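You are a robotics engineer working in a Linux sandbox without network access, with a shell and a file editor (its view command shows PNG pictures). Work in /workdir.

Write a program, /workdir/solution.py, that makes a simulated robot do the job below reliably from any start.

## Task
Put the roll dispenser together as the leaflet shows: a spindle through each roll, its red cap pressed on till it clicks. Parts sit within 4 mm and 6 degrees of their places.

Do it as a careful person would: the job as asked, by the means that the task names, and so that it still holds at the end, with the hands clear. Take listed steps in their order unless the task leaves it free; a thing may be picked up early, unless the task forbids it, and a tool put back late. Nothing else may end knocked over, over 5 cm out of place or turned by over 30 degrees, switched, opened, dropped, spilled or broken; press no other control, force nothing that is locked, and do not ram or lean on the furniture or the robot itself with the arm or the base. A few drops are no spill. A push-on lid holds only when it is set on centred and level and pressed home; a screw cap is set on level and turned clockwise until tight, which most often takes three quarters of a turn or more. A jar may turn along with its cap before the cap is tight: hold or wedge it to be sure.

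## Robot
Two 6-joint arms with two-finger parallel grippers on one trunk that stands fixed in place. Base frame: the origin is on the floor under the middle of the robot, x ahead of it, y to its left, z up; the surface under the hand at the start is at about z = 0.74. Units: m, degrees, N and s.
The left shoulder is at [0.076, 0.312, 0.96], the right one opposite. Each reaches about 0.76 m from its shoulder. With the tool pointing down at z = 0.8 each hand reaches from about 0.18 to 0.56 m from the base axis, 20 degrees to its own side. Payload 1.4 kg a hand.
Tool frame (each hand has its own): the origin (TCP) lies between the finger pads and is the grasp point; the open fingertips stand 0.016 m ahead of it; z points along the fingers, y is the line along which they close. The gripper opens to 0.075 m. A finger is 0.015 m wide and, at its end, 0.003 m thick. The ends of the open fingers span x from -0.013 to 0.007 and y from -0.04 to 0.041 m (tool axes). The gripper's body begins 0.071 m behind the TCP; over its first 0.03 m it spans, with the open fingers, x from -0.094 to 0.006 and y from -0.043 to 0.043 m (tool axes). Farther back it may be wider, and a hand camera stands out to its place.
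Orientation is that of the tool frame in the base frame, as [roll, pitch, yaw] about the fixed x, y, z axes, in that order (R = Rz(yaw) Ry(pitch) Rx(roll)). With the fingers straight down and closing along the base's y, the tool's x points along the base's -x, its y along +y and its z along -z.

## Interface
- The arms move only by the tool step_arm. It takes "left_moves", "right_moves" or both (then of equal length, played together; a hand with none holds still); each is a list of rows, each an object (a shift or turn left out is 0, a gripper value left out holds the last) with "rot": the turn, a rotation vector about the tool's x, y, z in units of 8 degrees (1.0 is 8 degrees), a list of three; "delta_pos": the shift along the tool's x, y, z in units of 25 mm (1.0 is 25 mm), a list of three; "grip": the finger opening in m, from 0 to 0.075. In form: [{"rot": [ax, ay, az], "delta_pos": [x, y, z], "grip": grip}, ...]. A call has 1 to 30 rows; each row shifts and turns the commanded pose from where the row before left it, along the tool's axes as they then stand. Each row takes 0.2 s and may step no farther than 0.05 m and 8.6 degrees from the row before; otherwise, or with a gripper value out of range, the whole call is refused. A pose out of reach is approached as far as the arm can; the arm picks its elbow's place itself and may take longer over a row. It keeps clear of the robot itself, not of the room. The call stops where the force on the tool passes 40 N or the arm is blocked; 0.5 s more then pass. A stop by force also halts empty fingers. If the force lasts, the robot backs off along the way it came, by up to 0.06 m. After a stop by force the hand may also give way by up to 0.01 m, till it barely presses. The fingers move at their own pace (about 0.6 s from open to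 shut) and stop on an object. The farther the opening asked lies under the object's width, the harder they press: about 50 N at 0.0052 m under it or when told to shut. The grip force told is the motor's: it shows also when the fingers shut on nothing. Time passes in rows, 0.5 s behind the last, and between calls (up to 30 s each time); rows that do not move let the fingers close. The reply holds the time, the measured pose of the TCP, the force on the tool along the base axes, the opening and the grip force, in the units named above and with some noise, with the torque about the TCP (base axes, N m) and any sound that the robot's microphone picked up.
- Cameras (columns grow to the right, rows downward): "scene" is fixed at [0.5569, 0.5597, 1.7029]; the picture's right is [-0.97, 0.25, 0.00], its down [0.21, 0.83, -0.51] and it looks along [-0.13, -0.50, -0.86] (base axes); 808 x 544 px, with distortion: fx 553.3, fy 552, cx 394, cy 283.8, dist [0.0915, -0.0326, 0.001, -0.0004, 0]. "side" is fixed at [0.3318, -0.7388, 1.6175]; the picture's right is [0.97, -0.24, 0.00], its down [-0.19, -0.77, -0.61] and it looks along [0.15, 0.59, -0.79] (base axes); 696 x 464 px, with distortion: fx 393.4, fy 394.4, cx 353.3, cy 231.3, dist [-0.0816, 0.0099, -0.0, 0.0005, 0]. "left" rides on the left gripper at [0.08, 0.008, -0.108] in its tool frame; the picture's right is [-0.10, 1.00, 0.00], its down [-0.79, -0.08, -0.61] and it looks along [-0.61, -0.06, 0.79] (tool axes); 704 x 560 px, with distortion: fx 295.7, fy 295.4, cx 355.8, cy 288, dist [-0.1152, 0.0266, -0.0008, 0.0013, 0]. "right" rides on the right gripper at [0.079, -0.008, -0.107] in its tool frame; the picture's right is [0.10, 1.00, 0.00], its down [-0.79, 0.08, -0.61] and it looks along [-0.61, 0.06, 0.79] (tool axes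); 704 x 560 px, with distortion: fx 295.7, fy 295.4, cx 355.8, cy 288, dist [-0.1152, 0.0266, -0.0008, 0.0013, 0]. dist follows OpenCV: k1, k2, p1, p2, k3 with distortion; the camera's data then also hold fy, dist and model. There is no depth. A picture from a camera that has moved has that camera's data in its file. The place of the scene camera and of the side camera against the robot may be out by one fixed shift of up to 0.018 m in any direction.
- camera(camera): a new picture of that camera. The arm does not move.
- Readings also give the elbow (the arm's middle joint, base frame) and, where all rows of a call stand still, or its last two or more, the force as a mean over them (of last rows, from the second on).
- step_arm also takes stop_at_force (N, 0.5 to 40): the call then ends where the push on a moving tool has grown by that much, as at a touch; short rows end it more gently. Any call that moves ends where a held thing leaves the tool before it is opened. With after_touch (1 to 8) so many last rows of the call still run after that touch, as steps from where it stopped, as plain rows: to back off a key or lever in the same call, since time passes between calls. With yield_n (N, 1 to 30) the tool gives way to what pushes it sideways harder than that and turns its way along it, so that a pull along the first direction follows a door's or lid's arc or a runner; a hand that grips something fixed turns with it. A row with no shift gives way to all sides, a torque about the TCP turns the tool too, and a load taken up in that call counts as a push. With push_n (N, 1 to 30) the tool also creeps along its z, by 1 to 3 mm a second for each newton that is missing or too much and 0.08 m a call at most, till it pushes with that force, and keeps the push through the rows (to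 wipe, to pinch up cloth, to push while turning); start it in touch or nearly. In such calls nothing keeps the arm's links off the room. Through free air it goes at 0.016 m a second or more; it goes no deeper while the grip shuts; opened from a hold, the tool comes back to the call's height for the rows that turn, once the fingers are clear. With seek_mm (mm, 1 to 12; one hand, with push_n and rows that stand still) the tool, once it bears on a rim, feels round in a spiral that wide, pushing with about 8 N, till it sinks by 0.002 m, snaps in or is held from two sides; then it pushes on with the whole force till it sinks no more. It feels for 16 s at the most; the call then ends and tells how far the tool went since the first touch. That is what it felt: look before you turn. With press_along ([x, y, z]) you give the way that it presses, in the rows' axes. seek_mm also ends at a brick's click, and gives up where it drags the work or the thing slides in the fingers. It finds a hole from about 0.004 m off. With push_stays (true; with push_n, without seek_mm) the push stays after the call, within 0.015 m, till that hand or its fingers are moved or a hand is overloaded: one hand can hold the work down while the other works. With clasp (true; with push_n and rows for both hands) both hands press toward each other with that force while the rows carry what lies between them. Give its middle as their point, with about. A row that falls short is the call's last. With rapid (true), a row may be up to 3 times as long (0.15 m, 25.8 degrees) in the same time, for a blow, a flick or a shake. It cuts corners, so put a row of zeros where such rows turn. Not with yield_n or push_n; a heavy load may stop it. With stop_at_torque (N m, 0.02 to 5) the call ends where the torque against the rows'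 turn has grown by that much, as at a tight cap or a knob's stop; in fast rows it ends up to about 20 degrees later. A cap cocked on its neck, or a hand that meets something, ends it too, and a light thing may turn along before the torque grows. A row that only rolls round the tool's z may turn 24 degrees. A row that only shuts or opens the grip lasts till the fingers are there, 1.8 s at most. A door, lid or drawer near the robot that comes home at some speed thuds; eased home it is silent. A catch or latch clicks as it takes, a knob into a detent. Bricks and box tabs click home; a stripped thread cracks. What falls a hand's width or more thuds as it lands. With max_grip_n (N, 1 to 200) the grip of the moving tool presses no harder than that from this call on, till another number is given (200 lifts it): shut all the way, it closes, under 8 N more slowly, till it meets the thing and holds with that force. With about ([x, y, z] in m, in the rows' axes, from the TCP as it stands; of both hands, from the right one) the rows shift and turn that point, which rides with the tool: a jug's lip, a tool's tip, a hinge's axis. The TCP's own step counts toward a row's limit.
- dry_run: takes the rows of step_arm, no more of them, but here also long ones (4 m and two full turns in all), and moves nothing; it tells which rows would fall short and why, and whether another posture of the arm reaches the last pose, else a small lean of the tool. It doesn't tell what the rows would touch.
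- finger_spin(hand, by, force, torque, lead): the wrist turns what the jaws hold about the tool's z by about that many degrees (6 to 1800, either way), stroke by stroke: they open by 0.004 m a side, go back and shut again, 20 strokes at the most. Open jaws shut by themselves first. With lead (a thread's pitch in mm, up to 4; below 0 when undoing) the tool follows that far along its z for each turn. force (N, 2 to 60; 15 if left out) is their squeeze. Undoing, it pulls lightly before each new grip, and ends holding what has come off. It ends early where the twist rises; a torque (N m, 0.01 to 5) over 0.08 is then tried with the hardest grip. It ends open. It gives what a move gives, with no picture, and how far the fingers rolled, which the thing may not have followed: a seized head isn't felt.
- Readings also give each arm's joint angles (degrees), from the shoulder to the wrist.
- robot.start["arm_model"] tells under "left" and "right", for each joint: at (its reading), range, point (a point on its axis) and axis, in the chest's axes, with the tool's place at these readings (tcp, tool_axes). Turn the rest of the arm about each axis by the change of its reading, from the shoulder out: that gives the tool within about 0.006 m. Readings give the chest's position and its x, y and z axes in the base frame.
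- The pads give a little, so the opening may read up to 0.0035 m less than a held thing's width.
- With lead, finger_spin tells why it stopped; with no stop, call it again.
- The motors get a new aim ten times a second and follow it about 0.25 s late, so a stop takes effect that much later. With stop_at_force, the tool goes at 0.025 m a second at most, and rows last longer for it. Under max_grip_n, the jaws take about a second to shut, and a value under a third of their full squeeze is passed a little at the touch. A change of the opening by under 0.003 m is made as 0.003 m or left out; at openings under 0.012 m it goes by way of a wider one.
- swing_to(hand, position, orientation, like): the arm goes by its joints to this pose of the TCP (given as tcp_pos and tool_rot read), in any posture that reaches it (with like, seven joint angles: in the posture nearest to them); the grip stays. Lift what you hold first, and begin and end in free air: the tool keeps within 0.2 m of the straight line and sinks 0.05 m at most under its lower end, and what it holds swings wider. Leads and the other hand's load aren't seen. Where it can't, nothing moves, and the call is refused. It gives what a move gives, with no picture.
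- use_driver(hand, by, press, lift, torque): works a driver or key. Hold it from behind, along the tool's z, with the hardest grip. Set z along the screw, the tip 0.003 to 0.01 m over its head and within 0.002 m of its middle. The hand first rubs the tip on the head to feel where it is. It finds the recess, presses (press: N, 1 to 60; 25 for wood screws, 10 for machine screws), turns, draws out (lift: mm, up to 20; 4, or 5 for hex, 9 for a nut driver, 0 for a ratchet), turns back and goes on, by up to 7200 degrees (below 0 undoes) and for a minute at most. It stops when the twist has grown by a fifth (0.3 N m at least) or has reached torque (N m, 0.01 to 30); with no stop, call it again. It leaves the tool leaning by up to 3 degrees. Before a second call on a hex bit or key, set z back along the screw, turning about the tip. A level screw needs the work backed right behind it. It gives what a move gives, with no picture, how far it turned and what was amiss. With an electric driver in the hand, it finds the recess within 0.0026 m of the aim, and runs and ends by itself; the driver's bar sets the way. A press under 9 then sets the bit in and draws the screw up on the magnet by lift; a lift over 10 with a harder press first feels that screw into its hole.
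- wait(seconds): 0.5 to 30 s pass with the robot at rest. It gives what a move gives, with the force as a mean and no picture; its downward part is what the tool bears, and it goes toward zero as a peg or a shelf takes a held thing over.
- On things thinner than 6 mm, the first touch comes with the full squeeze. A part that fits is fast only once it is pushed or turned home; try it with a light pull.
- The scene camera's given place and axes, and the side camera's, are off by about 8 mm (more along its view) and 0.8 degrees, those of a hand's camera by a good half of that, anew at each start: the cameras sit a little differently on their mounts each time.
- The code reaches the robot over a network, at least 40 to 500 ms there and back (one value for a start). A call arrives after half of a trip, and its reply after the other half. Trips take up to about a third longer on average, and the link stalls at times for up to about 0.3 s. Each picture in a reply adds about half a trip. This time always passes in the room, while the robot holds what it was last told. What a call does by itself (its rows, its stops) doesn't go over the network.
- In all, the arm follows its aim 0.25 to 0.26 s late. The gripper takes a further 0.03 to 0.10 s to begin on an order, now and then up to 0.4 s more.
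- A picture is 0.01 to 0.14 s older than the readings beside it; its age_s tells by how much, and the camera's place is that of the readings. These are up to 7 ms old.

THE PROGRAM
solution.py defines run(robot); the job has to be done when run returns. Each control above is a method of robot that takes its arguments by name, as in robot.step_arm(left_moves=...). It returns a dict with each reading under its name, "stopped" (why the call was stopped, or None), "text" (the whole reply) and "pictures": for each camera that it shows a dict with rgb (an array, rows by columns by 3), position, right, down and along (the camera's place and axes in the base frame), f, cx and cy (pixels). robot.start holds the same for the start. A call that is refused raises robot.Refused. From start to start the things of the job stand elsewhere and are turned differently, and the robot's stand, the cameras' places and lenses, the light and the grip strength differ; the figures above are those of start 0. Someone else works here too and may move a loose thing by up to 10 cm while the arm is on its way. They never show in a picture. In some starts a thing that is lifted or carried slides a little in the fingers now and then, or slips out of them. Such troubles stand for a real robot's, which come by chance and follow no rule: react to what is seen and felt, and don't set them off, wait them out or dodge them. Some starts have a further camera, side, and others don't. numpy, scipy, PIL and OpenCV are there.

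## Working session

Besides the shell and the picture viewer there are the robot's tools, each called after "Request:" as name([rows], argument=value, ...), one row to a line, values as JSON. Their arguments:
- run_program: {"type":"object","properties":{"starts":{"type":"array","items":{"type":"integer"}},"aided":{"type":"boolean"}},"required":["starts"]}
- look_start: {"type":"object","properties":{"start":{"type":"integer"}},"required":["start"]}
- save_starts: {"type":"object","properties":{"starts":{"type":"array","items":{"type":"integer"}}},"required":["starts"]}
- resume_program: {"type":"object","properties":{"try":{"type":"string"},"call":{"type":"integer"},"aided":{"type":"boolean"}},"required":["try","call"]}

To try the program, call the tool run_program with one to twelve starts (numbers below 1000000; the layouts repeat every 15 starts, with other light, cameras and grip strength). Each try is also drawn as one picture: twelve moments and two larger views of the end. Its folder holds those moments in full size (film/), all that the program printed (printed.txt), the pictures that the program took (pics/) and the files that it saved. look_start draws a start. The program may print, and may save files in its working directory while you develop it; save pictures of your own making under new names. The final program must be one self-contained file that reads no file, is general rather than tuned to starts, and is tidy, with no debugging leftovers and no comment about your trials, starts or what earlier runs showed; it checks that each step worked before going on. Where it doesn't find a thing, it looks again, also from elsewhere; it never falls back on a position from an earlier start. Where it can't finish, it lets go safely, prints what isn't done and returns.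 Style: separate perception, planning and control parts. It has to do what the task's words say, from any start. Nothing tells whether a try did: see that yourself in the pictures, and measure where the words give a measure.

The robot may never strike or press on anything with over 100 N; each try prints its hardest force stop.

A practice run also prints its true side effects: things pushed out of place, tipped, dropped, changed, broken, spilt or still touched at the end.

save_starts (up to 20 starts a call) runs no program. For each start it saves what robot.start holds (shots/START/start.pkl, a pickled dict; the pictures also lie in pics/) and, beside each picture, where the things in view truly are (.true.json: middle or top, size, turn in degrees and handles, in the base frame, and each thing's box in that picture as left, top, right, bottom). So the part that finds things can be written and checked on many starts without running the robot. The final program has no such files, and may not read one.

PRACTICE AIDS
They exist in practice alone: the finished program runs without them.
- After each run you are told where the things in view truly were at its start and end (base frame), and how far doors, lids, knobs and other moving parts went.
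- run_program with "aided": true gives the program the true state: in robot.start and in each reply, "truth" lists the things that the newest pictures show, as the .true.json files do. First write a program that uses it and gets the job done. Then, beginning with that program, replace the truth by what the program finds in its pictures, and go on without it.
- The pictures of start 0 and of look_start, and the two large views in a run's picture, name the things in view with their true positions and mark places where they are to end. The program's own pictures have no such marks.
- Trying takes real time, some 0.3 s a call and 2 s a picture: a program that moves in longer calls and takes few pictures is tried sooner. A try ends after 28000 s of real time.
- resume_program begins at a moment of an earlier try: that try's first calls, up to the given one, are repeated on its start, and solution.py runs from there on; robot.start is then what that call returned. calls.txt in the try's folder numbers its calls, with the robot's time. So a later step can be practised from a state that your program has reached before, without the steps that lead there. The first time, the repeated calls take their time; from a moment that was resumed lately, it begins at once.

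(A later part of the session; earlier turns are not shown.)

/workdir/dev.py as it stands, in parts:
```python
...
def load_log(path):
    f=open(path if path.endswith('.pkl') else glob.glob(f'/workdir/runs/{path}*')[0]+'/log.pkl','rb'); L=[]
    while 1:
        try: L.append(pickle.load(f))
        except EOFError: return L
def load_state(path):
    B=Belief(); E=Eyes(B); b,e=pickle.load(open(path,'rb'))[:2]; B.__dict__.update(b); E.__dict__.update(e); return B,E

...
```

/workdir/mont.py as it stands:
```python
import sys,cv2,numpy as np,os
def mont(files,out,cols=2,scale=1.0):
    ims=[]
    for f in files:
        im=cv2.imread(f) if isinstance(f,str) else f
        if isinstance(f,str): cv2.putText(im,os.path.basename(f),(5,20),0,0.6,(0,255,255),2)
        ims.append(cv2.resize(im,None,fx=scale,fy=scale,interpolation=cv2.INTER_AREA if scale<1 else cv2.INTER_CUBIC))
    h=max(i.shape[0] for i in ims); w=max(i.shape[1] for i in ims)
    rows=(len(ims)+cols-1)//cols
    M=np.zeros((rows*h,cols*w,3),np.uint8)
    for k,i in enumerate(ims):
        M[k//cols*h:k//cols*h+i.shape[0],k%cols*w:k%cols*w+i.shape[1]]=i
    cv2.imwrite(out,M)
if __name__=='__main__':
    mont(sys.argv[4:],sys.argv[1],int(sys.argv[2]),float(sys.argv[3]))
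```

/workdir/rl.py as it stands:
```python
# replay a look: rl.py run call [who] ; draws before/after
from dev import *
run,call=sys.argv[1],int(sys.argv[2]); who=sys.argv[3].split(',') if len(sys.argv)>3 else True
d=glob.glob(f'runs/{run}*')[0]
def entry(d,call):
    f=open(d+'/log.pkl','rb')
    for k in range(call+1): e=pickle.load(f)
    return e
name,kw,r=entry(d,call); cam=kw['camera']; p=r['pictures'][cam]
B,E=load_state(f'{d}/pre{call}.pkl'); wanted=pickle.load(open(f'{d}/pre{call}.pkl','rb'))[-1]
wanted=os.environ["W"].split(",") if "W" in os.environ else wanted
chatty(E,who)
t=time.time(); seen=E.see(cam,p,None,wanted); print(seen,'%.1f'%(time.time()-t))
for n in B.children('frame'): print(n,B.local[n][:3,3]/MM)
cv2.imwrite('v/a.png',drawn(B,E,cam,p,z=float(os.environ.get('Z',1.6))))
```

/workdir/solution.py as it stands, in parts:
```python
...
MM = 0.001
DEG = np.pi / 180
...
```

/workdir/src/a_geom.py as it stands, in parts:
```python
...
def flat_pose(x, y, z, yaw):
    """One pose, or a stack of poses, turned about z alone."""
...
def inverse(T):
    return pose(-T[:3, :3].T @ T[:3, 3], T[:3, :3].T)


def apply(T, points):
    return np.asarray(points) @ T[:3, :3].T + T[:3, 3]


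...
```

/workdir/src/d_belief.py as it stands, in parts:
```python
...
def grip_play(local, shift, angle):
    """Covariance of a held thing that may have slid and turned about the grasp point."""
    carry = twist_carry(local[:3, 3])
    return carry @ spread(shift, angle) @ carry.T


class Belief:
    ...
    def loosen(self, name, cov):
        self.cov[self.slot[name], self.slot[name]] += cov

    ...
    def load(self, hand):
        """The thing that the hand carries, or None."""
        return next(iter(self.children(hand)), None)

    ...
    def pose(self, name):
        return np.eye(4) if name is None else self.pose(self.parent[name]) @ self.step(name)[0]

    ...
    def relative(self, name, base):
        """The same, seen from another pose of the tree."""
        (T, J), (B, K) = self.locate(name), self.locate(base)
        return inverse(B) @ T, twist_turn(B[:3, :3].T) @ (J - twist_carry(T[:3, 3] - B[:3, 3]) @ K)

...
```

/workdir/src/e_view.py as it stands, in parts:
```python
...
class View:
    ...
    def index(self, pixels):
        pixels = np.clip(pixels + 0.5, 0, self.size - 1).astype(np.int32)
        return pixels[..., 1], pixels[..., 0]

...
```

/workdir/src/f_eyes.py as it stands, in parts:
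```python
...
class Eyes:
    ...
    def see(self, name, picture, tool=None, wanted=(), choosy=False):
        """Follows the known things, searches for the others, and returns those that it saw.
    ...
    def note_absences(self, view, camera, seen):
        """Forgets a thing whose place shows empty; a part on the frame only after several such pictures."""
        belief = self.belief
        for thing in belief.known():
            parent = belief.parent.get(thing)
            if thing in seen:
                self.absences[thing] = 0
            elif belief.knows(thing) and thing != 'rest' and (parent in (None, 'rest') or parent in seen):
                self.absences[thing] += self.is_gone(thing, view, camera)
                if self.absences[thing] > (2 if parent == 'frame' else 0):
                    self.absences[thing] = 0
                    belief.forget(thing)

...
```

```bash
cd /workdir; Z=1.7 python3 rl.py 040_start184 368 "bar" 2>&1 | grep -v Deprec | cut -c1-150 | head -8; sed -n '/==== fit_bar/,/==== inspect/p' runs/040_start165/trace.txt | grep -E "LOOK|TROUBLE|method>fit_bar>line" | sed -E 's/(green|white|brown|rest|[sc][123]):[^ ]+ ?//g; s/push0 on frame//; s/method>fit_bar>line//' | cut -c1-140 | head -36
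```

```text
  B,E=load_state(f'{d}/pre{call}.pkl'); wanted=pickle.load(open(f'{d}/pre{call}.pkl','rb'))[-1]
    bar right sd1.2 93 m0.85 c0.97 e70 sh0.60 surp 0.2 [ 266.92 -204.02  793.22] -114
    bar right sd1.2 93 m0.83 c0.97 e67 sh0.60 surp 0.2 [ 266.8  -203.45  793.04] -114
{'white roll', 'leaflet', 'bar', 'green roll', 'frame', 'brown roll'} 1.1
green roll [-0.57 76.95 35.27]
white roll [-0.07 16.23 35.42]
brown roll [  0.66 -43.25  35.59]
spindle 1 [ 5.05 76.47 35.37]
381 LOOK right by confirm 0.4s bar:0,3,0/1
391 LOOK right by line_up 0.9s frame:-6,4,1/1 bar:-9,8,-1/1
394 LOOK right by line_up 0.8s frame:-6,4,1/1 bar:-8,9,-1/1
  395 t593  R n3 at[267  28 801] F[0 0 0] w19.2 lead[ 0  1 -1  0  0  0]  [-87.1 -94.5  50.1] [ 92.9 -93.7  50.4]  
396 LOOK right by fit_bar 1.1s frame:-7,4,1/1 bar:-9,8,-1/1
  397 t595  R n2 at[269  31 796] F[-2 -2  0] w19.2 lead[ 0  1 -1  0  0  0]  [-90.  -91.6  44.4] [ 90.  -91.   44.6]  
  401 t599  R n4 at[272  31 789] F[-1  0 16] w19.2 lead[ 0  1  0 -2  0  0]  [-89.4 -88.7  37. ] [ 90.6 -88.7  38.8]  
  404 t604  R n3 at[268  28 799] F[ 0  0 -2] w19.2 lead[ 0  0 -1  1  0  0]  [-86.8 -92.9  46.8] [ 93.2 -92.9  47.7]  
407 LOOK right by fit_bar 1.4s frame:-7,4,1/0 bar:-8,9,-2/1
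  408 t610  R n1 at[269  32 799] F[-1 -2 -1] w19.2 lead[ 0  1 -1  0  0  0]  [-90.6 -91.   47.1] [ 89.4 -90.6  47.7]  
  412 t614  R n4 at[271  32 789] F[ 0  1 17] w19.2 lead[ 0  1 -1 -1  0  0]  [-89.5 -89.6  36.7] [ 90.5 -89.2  37.3]  
  415 t618  R n3 at[269  27 799] F[-1 -1 -1] w19.2 lead[ 0  0 -1  0  0  0]  [-85.  -92.5  47. ] [ 95.  -92.5  47.9]  
416 LOOK right by fit_bar 1.0s frame:-6,4,1/0 bar:-8,8,-2/1
  417 t620  R n1 at[270  30 799] F[ 0  1 -1] w19.2 lead[ 0  0 -1  0 -1  0]  [-88.5 -91.9  46.9] [ 91.5 -90.8  46.3]  
  420 t623  R n4 at[272  31 789] F[ 1  1 16] w19.2 lead[ 0  1  0 -2 -1 -1]  [-88.4 -89.1  36.2] [ 91.6 -88.9  36.9]  
  423 t628  R n3 at[267  30 801] F[ 0  0 -1] w19.2 lead[ 0  0 -1  0  0  0]  [-88.6 -93.9  48.2] [ 91.4 -93.6  49.2]  
424 LOOK right by fit_bar 1.2s frame:-7,4,1/0 bar:-10,12,-3/1
  425 t630  R n1 at[270  31 799] F[ 1  1 -1] w19.2 lead[ 0  1 -1  0  0  0]  [-92.5 -90.7  46.4] [ 87.5 -90.4  46.4]  
  427 t632  R n4 at[272  31 788] F[-3 -1 14] w19.2 lead[ 0  1  0 -2  0  0]  [-92.2 -88.5  35.3] [ 87.8 -88.8  35.3]  
  430 t637  R n3 at[269  25 801] F[ 0  1 -2] w19.2 lead[ 0  1 -1  0  0  0]  [-86.4 -92.3  48.3] [ 93.6 -92.8  48.6]  
431 LOOK right by fit_bar 0.9s frame:-6,4,1/0 bar:-10,11,-2/0
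  432 t640  R n2 at[273  29 800] F[ 0 -1  0] w19.2 lead[ 0  1 -1  0  0  0]  [-90.1 -88.6  47.6] [ 89.9 -87.7  47.5]  
  436 t643  R n4 at[275  29 789] F[ 0  0 12] w19.2 lead[ 0  1 -1 -1  0  0]  [-89.6 -86.8  36.1] [ 90.4 -87.1  36.2]  
  439 t648  R n3 at[266  26 801] F[ 1  1 -1] w19.2 lead[ 0  0 -1  0  0  0]  [-88.6 -96.3  47.7] [ 91.4 -95.9  48.5]  
440 LOOK right by fit_bar 1.0s frame:-7,3,1/1 bar:-9,12,-3/1
  441 t650  R n1 at[269  30 800] F[-2 -2  0] w19.2 lead[ 0  1 -1  0  0  0]  [-91.3 -92.6  46.4] [ 88.7 -92.3  46.8]  
  443 t652  R n4 at[270  30 788] F[ 0  0 16] w19.2 lead[ 0  1  0 -2  0  0]  [-91.6 -90.4  35.4] [ 88.4 -90.9  35.2]  
  446 t657  R n3 at[270  27 801] F[ 1  1 -2] w19.2 lead[ 0  0 -1  0 -1  0]  [-88.7 -92.2  48.2] [ 91.3 -91.9  47.9]  
447 LOOK right by fit_bar 1.2s frame:-6,3,1/0 bar:-10,11,-3/1
  448 t659  R n2 at[274  32 800] F[0 0 0] w19.2 lead[ 0  0  0 -1  0  0]  [-92.2 -87.5  47.3] [ 87.8 -87.7  47.8]  
  451 t662  R n4 at[274  30 788] F[ 0  1 16] w19.2 lead[ 0  2 -1 -1  0  0]  [-90.3 -87.5  35.6] [ 89.7 -87.3  35.4]  
  454 t667  R n3 at[268  24 801] F[ 2  2 -2] w19.2 lead[ 0  0 -1  0  0  0]  [-85.7 -95.9  47.6] [ 94.3 -95.   48.7]  
455 LOOK right by fit_bar 1.0s frame:-7,3,1/0 bar:-10,12,-4/1
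  456 t669  R n1 at[270  27 800] F[-2 -3 -1] w19.2 lead[ 0  1 -1 -1  0  0]  [-89.2 -92.3  47.6] [ 90.8 -91.9  47.4]  
  460 t673  R n4 at[270  28 788] F[ 0  1 14] w19.2 lead[ 0  1  0 -1  0  0]  [-89.1 -91.1  34.9] [ 90.9 -91.4  35.6]  
  463 t678  R n3 at[268  27 826] F[ 1  2 -2] w19.2 lead[ 0  0 -1  0  0  0]  [-89.  -94.4  72.2] [ 91.  -93.6  73.2]  
```

View /workdir/v/a.png

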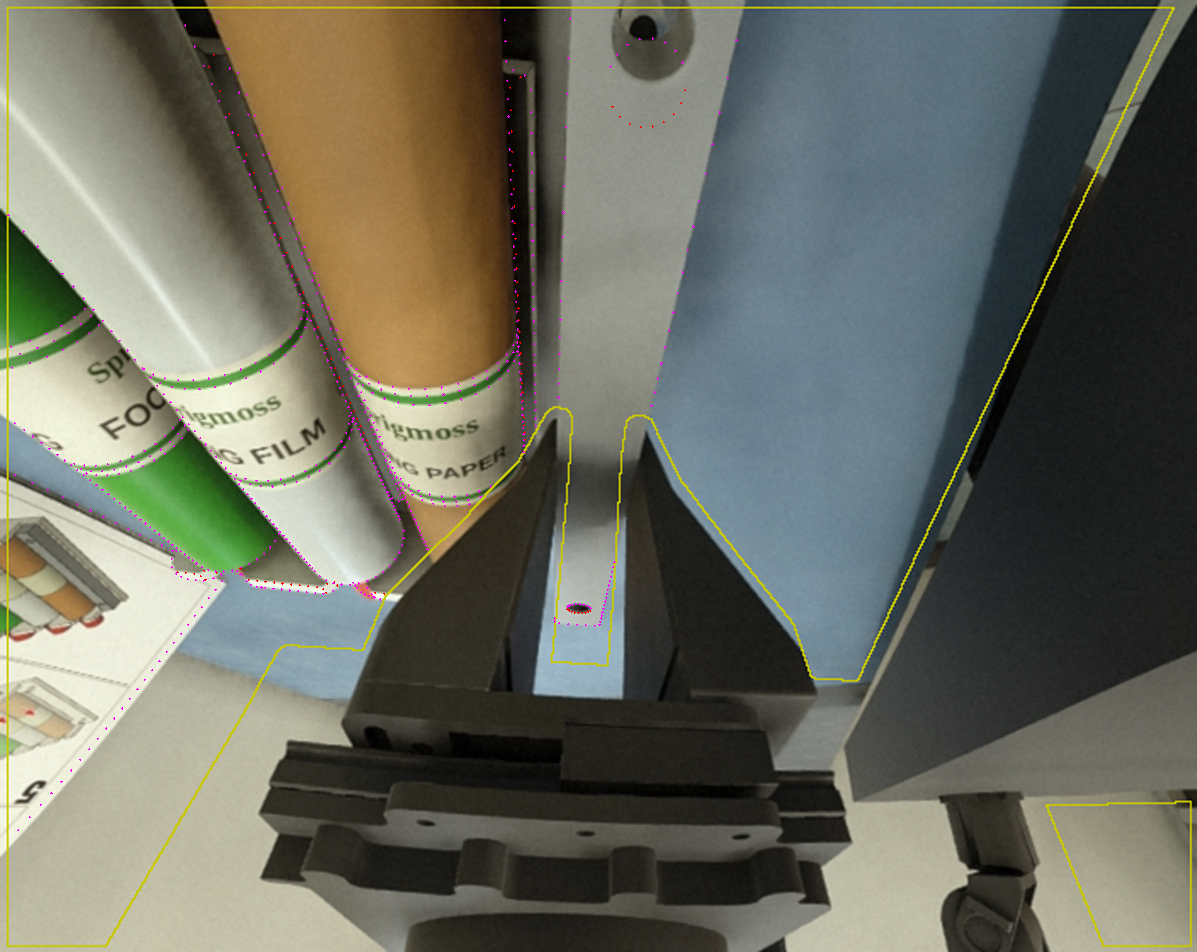

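```bash
cd /workdir; cat > t108.py <<'E'
# cache looks with the bar in hand
from dev import *
import re
out=[]
for d in sorted(glob.glob('runs/03[5-9]*')+glob.glob('runs/040*')):
    if not os.path.exists(d+'/trace.txt'): continue
    txt=open(d+'/trace.txt').read()
    if '==== fit_bar' not in txt: continue
    calls=[int(m[1]) for m in re.finditer(r'(\d+) LOOK \w+ by (line_up|fit_bar) ',txt[txt.index('==== fit_bar'):])]
    if not calls: continue
    f=open(d+'/log.pkl','rb')
    for k in range(max(calls)+1):
        name,kw,r=pickle.load(f)
        if k in calls and r.get('truth'): out.append((d,k,kw['camera'],r['pictures'][kw['camera']],r['truth']))
pickle.dump(out,open('v/barlooks.pkl','wb')); print(len(out))
E
time python3 t108.py
cat > t109.py <<'E'
from dev import *
import warnings; warnings.simplefilter('ignore')
looks=pickle.load(open('v/barlooks.pkl','rb')); part=int(sys.argv[1])
def err(B,TR):
    t={x['name']:x for x in TR if 'centre' in x}
    if 'guide bar' not in t or 'dispenser frame' not in t: return None
    F=flat_pose(*t['dispenser frame']['centre'][:2],t['dispenser frame']['centre'][2]-.029,t['dispenser frame']['yaw']*DEG)
    F[:3,:3]=B.pose('frame')[:3,:3]
    return (B.relative('bar','frame')[0][:3,3]-apply(inverse(F),t['guide bar']['centre']))/MM
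for d,k,cam,p,TR in looks[part::2]:
    row=[]
    for wide in eval(sys.argv[2]):
        B,E=load_state(f'{d}/pre{k}.pkl')
        if B.load(cam)!='bar': break
        if wide: B.loosen('bar',grip_play(B.local['bar'],*wide))
        E.search=lambda *a: False
        seen=E.see(cam,p,None,['frame']); row.append((err(B,TR),'bar' in seen))
    if row and row[0][0] is not None: print(d[5:],k,cam[0],*['%5.1f %5.1f %5.1f %d |'%(*e,s) for e,s in row],flush=True)
E
V='[None,((4,0.1,1),(0.1,1.5,0.25))]'; (python3 t109.py 0 "$V" > v/b0.txt &) ; time python3 t109.py 1 "$V" > v/b1.txt; sleep 5; sort v/b0.txt v/b1.txt > v/b.txt; wc -l v/b.txt; awk '{a=$4<0?-$4:$4; b=$9<0?-$9:$9; if (a>1.8||b>1.8) print}' v/b.txt
```

```text
152
152 v/b.txt
035_start140 425 r  -2.2   0.2  -1.6 1 |  -2.3   0.2  -1.7 1 |
035_start142 359 r  -2.1  -0.1  -0.3 1 |  -2.4  -0.2  -0.7 1 |
035_start142 364 r  -2.8  -0.6  -0.6 1 |  -2.9  -0.6  -0.8 1 |
035_start142 371 r  -3.5   0.3  -1.7 1 |  -3.1   0.3  -1.7 1 |
035_start146 439 r   0.3  -0.1  -0.3 1 |  -2.5  -0.1  -0.4 1 |
035_start147 394 r  -2.0   0.6  -1.2 0 |  -2.0   0.6  -1.2 0 |
035_start149 408 r   1.0  -0.8  -0.9 1 |  -4.1  -0.9  -1.3 1 |
035_start149 416 r  -0.5  -0.0  -1.3 1 |  -5.6  -0.3  -0.9 1 |
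036_start150 385 r   1.9  -0.6  -0.1 1 |   1.9  -0.6  -0.0 1 |
036_start153 369 r  -1.7  -0.4  -2.0 1 |  -1.9  -0.4  -2.1 1 |
036_start154 360 r  -3.6  -0.5  -1.2 1 |  -3.7  -0.7  -2.1 1 |
036_start154 363 r  -4.5   0.0  -1.7 1 |  -1.5  -0.1  -2.7 1 |
036_start154 389 l  -0.3   0.0  -0.4 1 |   3.8  -0.1  -0.4 1 |
036_start158 437 l  -4.1   0.4  -0.0 1 |  -4.1   0.4   0.3 1 |
036_start158 439 l  -4.5   0.5   0.5 1 |  -8.7   0.7   0.4 1 |
036_start158 441 l  -4.4   0.4   0.8 1 |  -3.6   0.4   1.0 1 |
036_start158 450 l  -3.7   0.6  -0.5 1 |  -1.0   0.5  -0.2 1 |
036_start158 459 l  -4.0  -0.0  -0.5 1 |  -3.8  -0.1  -0.2 1 |
036_start158 468 l  -3.8   0.7  -1.3 1 |  -4.0   0.5   0.8 1 |
036_start158 475 l  -2.2  -0.0  -0.8 1 |  -2.9  -0.0  -0.8 1 |
036_start159 329 r  -1.7  -0.6   0.1 1 |  -2.7  -0.8  -2.0 1 |
036_start159 334 r  -2.4   0.1  -0.7 1 |  -0.5   0.0  -2.6 1 |
036_start159 345 r  -5.1  -0.1  -1.0 1 |  -1.2   0.9   3.8 0 |
036_start159 354 r  -4.6  -0.6  -1.8 1 |  -0.5  -0.5  -1.4 1 |
039_start165 352 r   1.0   0.2  -0.1 1 |  -2.1   0.2  -0.0 1 |
039_start166 369 l  -3.5  -0.7   0.7 1 |  -0.4  -0.8   0.1 1 |
039_start168 373 r  -2.0  -0.4  -0.9 1 |  -2.1  -0.4  -1.1 1 |
039_start168 407 r  -2.5   0.4   0.4 1 |  -1.6   0.1  -0.9 1 |
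039_start169 299 r   0.1   0.1  -1.3 1 |  -4.5   0.0  -1.7 1 |
039_start169 302 r   0.5  -0.3  -0.9 1 |  -3.9  -0.4  -0.8 1 |
039_start170 449 r  -1.0  -0.7  -0.9 1 |  -4.2  -0.3   0.8 1 |
039_start172 345 r  -3.0   0.0   0.7 1 |  -3.0   0.0   0.7 1 |
039_start172 349 r  -3.1  -0.5  -0.2 1 |  -0.3  -0.5  -0.7 1 |
039_start172 355 r  -3.1   0.1  -0.4 1 |  -0.7   0.1  -0.3 1 |
039_start174 338 r   2.1   1.5   3.7 1 |  -0.6   0.7  -1.4 1 |
040_start165 391 r  -6.4  -1.7  -2.4 1 |   2.6  -1.2  -0.4 1 |
040_start165 394 r  -4.9  -0.6  -1.2 1 |  -7.3  -0.7  -1.3 1 |
040_start165 396 r  -4.8  -1.0  -2.1 1 |  -7.2  -1.1  -2.1 1 |
040_start165 407 r  -4.7  -0.1  -2.8 1 |  -7.2  -0.2  -2.7 1 |
040_start165 416 r  -4.3  -0.3  -3.0 1 |   2.2  -0.0  -1.8 1 |
040_start165 424 r  -5.1  -0.4  -3.0 1 |  -8.3  -0.6  -3.4 1 |
040_start165 431 r  -7.9  -1.2  -3.2 1 |  -7.9  -1.2  -3.4 1 |
040_start165 440 r  -8.9  -0.1  -3.7 1 |  -8.9  -0.1  -3.7 1 |
040_start165 447 r  -9.1  -1.3  -4.1 1 |  -9.1  -1.4  -4.0 1 |
040_start165 455 r  -9.8  -0.4  -4.9 1 | -10.1  -0.4  -4.8 1 |
040_start175 413 l   2.0  -0.3   1.1 1 |   2.2  -0.4   1.4 1 |
040_start179 397 r  -2.3   0.3   0.0 1 |   0.8   0.1  -1.2 1 |
040_start179 400 r  -2.8   0.5  -1.3 1 |   0.5   0.5  -1.6 1 |
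040_start179 409 r  -2.4   0.1  -1.4 1 |   0.8   0.1  -1.8 1 |
040_start184 364 r  -4.9  -0.2  -1.5 1 |  -4.9  -0.2  -1.4 1 |
040_start184 368 r  -4.2  -0.3  -1.9 1 |  -2.6  -0.2  -1.9 1 |
040_start184 375 r  -4.5  -0.4  -2.1 1 |  -2.6  -0.4  -2.0 1 |
040_start184 422 r   0.6   0.6  -0.9 1 |  -4.9   0.4  -1.8 1 |
040_start184 432 r   1.2   0.4   0.0 1 |  -4.0   0.3   0.3 1 |
040_start188 444 r  -2.0   0.2  -1.1 1 |  -2.0   0.2  -1.1 1 |
040_start188 456 r  -1.9  -0.5  -1.3 1 |  -1.9  -0.5  -1.3 1 |
real	0m5.995s
user	0m1.965s
sys	0m2.853s

real	6m3.603s
user	6m1.805s
sys	0m3.259s
```

```bash
cd /workdir; wc -l src/*.py; grep -n "def \|^[A-Z_]* = " src/k_job.py
```

```text
   136 src/a_geom.py
    81 src/b_kin.py
   287 src/c_shape.py
   235 src/d_belief.py
   221 src/e_view.py
   536 src/f_eyes.py
   275 src/g_plan.py
   349 src/h_work.py
   205 src/i_arms.py
   328 src/j_hands.py
   501 src/k_job.py
     2 src/l_run.py
   105 src/x_dev.py
    11 src/y_drop.py
    15 src/y_pull.py
    19 src/z_exp134.py
    18 src/z_exp155.py
  3324 total
11:SPINDLE_ENDS = ((-SPINDLE_HALF, 0, 0), (KNOB_FACE, 0, 0))
13:BAR_AIMS = np.array([(0, 0), (0, 0), (2, 0), (-2, 0), (1, 1.8), (-1, -1.8), (-1, 1.8), (1, -1.8)]) * MM
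15:BAR_ON_ITS_SIDE = 0.0204
22:    def __init__(self, robot):
26:    def open_steps(self):
42:    def off_place(self, cradle, limit):
49:    def adjustments(self, cradle, limit, most_tries=np.inf):
53:    def open_cradles(self, names):
56:    def unfitted(self, names):
65:    def run(self):
84:    def attempt(work, *arguments):
93:    def begin(self):
102:    def inspect(self):
106:    def take_stock(self):
113:    def clear_hands(self):
119:    def empty_hand(self, hand):
133:    def set_down_here(self, hand, name):
143:    def in_frame(self, name):
146:    def fix_to_frame(self, name, place):
149:    def line_up(self, hand, place, camera, points, sag=0.0):
164:    def tool_at(self, hand, place):
167:    def load_miss(self, hand, place, points=((0, 0, 0),)):
171:    def settle_load(self, hand, place, tolerance, points=((0, 0, 0),)):
175:    def feel_for(self, hand, across, is_in):
183:    def route_on_frame(self, hand, station):
187:    def frame_is_placed(self):
193:    def place_frame(self):
212:    def slide_frame(self, hand, way):
228:    def seat_roll(self, cradle):
231:        def station():
243:    def leave(self, hand, name, cradle):
250:    def adjust(self, name, cradle):
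267:    def choose_part(self, names, station):
288:    def fit_spindle(self):
294:    def refit_spindle(self, name, cradle):
300:    def lane(self, name, cradle):
303:    def thread(self, name, cradle):
320:    def aim_spindle(self, lane, aside):
324:        def rays(azimuths, tilts):
339:    def watch_tip(self, lane, rays):
351:    def slide(self, place, speed=0.025):
361:    def enter(self, lane):
368:    def push_home(self, lane):
380:    def draw_out(self, lane):
386:    def fit_cap(self):
404:    def hold_knob(self, spindle):
415:    def press_cap(self, name, cradle, spindle):
440:    def push_on(self, name, place):
448:        def shortfall():
451:        def pushes(force):
455:        def press(*forces):
463:        def most(forces, is_possible):
470:    def fit_bar(self):
478:        def height():
482:        def is_on():
```

```bash
cd /workdir; sed -n 1,186p src/k_job.py
```

```text
# ======================================================================================
# The job
# ======================================================================================
MOST_STEPS, MOST_FAILURES = 70, 6
# How far a part may lie off its place: at first, and in the end. The part of the frame's weight that a hand bears.
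WELL_PLACED, JUST_PLACED, FRAME_SHARE = 2.5 * MM, 3.2 * MM, 7.5
# The forces that press a cap on, and the share of them that bears down to keep the spindle in its slots.
PRESSES, HARD_PRESSES, PRESS_DIP = (4, 8, 12, 16, 19, 22, 25, 28, 31), (32, 36, 40), 0.22
# Drawn back this far, a spindle leaves too little of its tip for the cap; and this far, it leaves the far slot.
TIP_TOO_SHORT, TIP_INSIDE = 11 * MM, 20 * MM
SPINDLE_ENDS = ((-SPINDLE_HALF, 0, 0), (KNOB_FACE, 0, 0))
BAR_HOLES, PEG_LENGTH = ((-0.09, 0, 0), (0.09, 0, 0)), 0.018
BAR_AIMS = np.array([(0, 0), (0, 0), (2, 0), (-2, 0), (1, 1.8), (-1, -1.8), (-1, 1.8), (1, -1.8)]) * MM
# The bar is a little higher than it is wide, which the jaws' opening shows.
BAR_ON_ITS_SIDE = 0.0204
Step = namedtuple('Step', 'title work')


class Job(Handler):
    """Does the leaflet's steps in their order, always the first one that isn't done."""

    def __init__(self, robot):
        super().__init__(robot)
        self.site, self.adjusted = None, dict.fromkeys(ROLLS + SPINDLES, 0)

    def open_steps(self):
        belief = self.belief
        lost = [name for name in ('frame', 'rest', *belief.fallen) if not belief.knows(name)]
        steps = [Step(f'finding the {name}', functools.partial(self.find, name)) for name in lost]
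        if not self.frame_is_placed():
            steps.append(Step('setting up the frame', self.place_frame))
        for cradle, name in enumerate(ROLLS):
            if not belief.seated([name], cradle):
                steps.append(Step(f'laying in the {name}', functools.partial(self.seat_roll, cradle)))
            steps += self.adjustments(cradle, WELL_PLACED, most_tries=3)
        for names, work in ((SPINDLES, self.fit_spindle), (CAPS, self.fit_cap)):
            steps += [Step(f'fitting {name}', work) for name in names[3 - len(self.open_cradles(names)):]]
        if belief.parent.get('bar') != 'frame':
            steps.append(Step('fitting the guide bar', self.fit_bar))
        return steps + [step for cradle in range(3) for step in self.adjustments(cradle, JUST_PLACED)]

    def off_place(self, cradle, limit):
        """The roll or the spindle of a cradle, where it lies farther than this from its place along the axis."""
        belief = self.belief
        roll, spindle = belief.seated([ROLLS[cradle]], cradle), belief.seated(SPINDLES, cradle)
        return ([roll] * bool(roll and abs(belief.local[roll][0, 3]) > limit)
                + [spindle] * bool(spindle and belief.local[spindle][0, 3] > SPINDLE_HOME + max(limit, 3 * MM)))

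    def adjustments(self, cradle, limit, most_tries=np.inf):
        return [Step(f'bringing the {name} to its place', functools.partial(self.adjust, name, cradle))
                for name in self.off_place(cradle, limit) if self.adjusted[name] < most_tries]

    def open_cradles(self, names):
        return [cradle for cradle in range(3) if not self.belief.seated(names, cradle)]

    def unfitted(self, names):
        """Those of the things that aren't in the frame yet; it looks for one if it knows of none."""
        names = [name for name in names if self.belief.parent.get(name) != 'frame']
        if not names:
            raise Trouble('a part sits in the wrong place on the frame')
        if not any(map(self.belief.knows, names)):
            self.find(names[0])
        return [name for name in names if self.belief.knows(name)]

    def run(self):
        failures, checked = Counter(), False
        self.attempt(self.begin)
        for _ in range(MOST_STEPS):
            steps = self.open_steps()
            step = steps[0] if steps else Step('the last look', self.inspect)
            if checked and not steps or failures[step.title] >= MOST_FAILURES:
                break
            worked = self.attempt(step.work)
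            if not worked:
                failures[step.title] += 1
                self.clear_hands()
                self.attempt(self.take_stock)
            checked = worked and not steps
        self.clear_hands()
        left = dict.fromkeys(step.title for step in self.open_steps())
        print('Not done: ' + ', '.join(left) if left else 'The dispenser is put together.')

    @staticmethod
    def attempt(work, *arguments):
        """Returns whether the work went through; no fault may end the program with the hands in the work."""
        try:
            work(*arguments)
            return True
        except Exception as trouble:
            print(f'Setback: {trouble}')
            return False

    def begin(self):
        for camera in (*self.fixed_cameras, *HANDS):
            picture = self.robot.start['pictures'][camera]
            self.eyes.see(camera, picture, self.arms.reading(camera) if camera in HANDS else None)
        self.look_from_afar()
        self.survey()
        self.look_from_afar()
        self.need('frame', 'rest', *ROLLS, 'bar', *CAPS)

    def inspect(self):
        self.look_over(self.belief.pose('frame')[:3, 3])
        self.look_from_afar()

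    def take_stock(self):
        """After a setback; whatever has fallen then needs a near look."""
        for camera in self.fixed_cameras:
            self.look(camera)
        for name in self.belief.fallen:
            self.belief.forget(name)

    def clear_hands(self):
        """Lets go of what is only held fast, lays down what is carried, and takes the hands out of the way."""
        hands = sorted(HANDS, key=lambda hand: bool(self.belief.load(hand)))
        for action, hand in itertools.product((self.empty_hand, self.park), hands):
            self.attempt(action, hand)

    def empty_hand(self, hand):
        belief, name = self.belief, self.belief.load(hand)
        self.arms.exert({hand: NO_PUSH})
        if name and name != 'frame' and belief.knows('frame'):
            try:
                return self.lay_down(hand, spot_station(belief, name, [belief.pose('frame')]))
            except Trouble:
                name = belief.load(hand)
        if name:
            self.set_down_here(hand, name)
        if name or belief.pose(hand)[2, 3] < TABLE + 0.075:
            self.let_go(hand, float(np.clip(belief.opening[hand] + 0.012, END_RELEASE, OPEN)))
        return None

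    def set_down_here(self, hand, name):
        """Lowers the load till it touches what is under it."""
        belief, start = self.belief, self.belief.pose(hand)
        drop = belief.pose(name)[2, 3] - stance(name)[2, 3]
        belief.let_fall(name)
        for depth in np.arange(0.01, drop + 0.01, 0.01):
            self.arms.line(hand, shifted(start, EZ * -min(depth, drop)), speed=0.05)
            if self.arms.miss(hand, shifted(start, EZ * -min(depth, drop))) > 5 * MM:
                break

    def in_frame(self, name):
        return self.belief.relative(name, 'frame')[0]

    def fix_to_frame(self, name, place):
        self.belief.put(name, 'frame', place, spread((2.5, 1, 1), 0.6))

    def line_up(self, hand, place, camera, points, sag=0.0):
        """Brings the load, which may sag in the fingers by some degrees, to a place on the frame by sight."""
        belief, checked = self.belief, False
        for _ in range(4):
            self.go(hand, self.tool_at(hand, place), beside_other=camera != hand)
            load = belief.load(hand)
            belief.loosen(load, sag ** 2 * grip_play(belief.local[load], (1, 0.1, 0.5), (0.1, 1, 0.25)))
            if not self.look(camera, ['frame']) & {'frame', *belief.children('frame')} and not checked:
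                self.find('frame')
                checked = True
            self.need('frame')
            if self.load_miss(hand, place, points) < 0.008:
                return self.settle_load(hand, place, 1.5 * MM, points)
        raise Trouble(f'the {belief.load(hand)} does not line up with the frame')

    def tool_at(self, hand, place):
        return self.tool_for(hand, self.belief.pose('frame') @ place)

    def load_miss(self, hand, place, points=((0, 0, 0),)):
        """How far the worst of these points of the load is from where the place on the frame would have it."""
        return norm(apply(self.in_frame(self.belief.load(hand)), points) - apply(place, points), axis=1).max()

    def settle_load(self, hand, place, tolerance, points=((0, 0, 0),)):
        held = apply(self.belief.local[self.belief.load(hand)], points)
        self.arms.settle(hand, self.tool_at(hand, place), tolerance, held)

    def feel_for(self, hand, across, is_in):
        """Rubs a load that bears on a rim round in ever wider circles, till it is in."""
        for radius in (2.5 * MM, 4.5 * MM):
            if not is_in():
                tool, angles = self.belief.pose(hand), np.arange(13) * np.pi / 6
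                circle = np.c_[np.cos(angles), np.sin(angles)] @ self.belief.pose('frame')[:3, across].T * radius
                self.arms.line(hand, *(shifted(tool, shift) for shift in circle), tool, speed=0.025)

    def route_on_frame(self, hand, station):
        return inverse(self.belief.pose('frame')) @ self.route(hand, station)

    # ---- the frame ----
```

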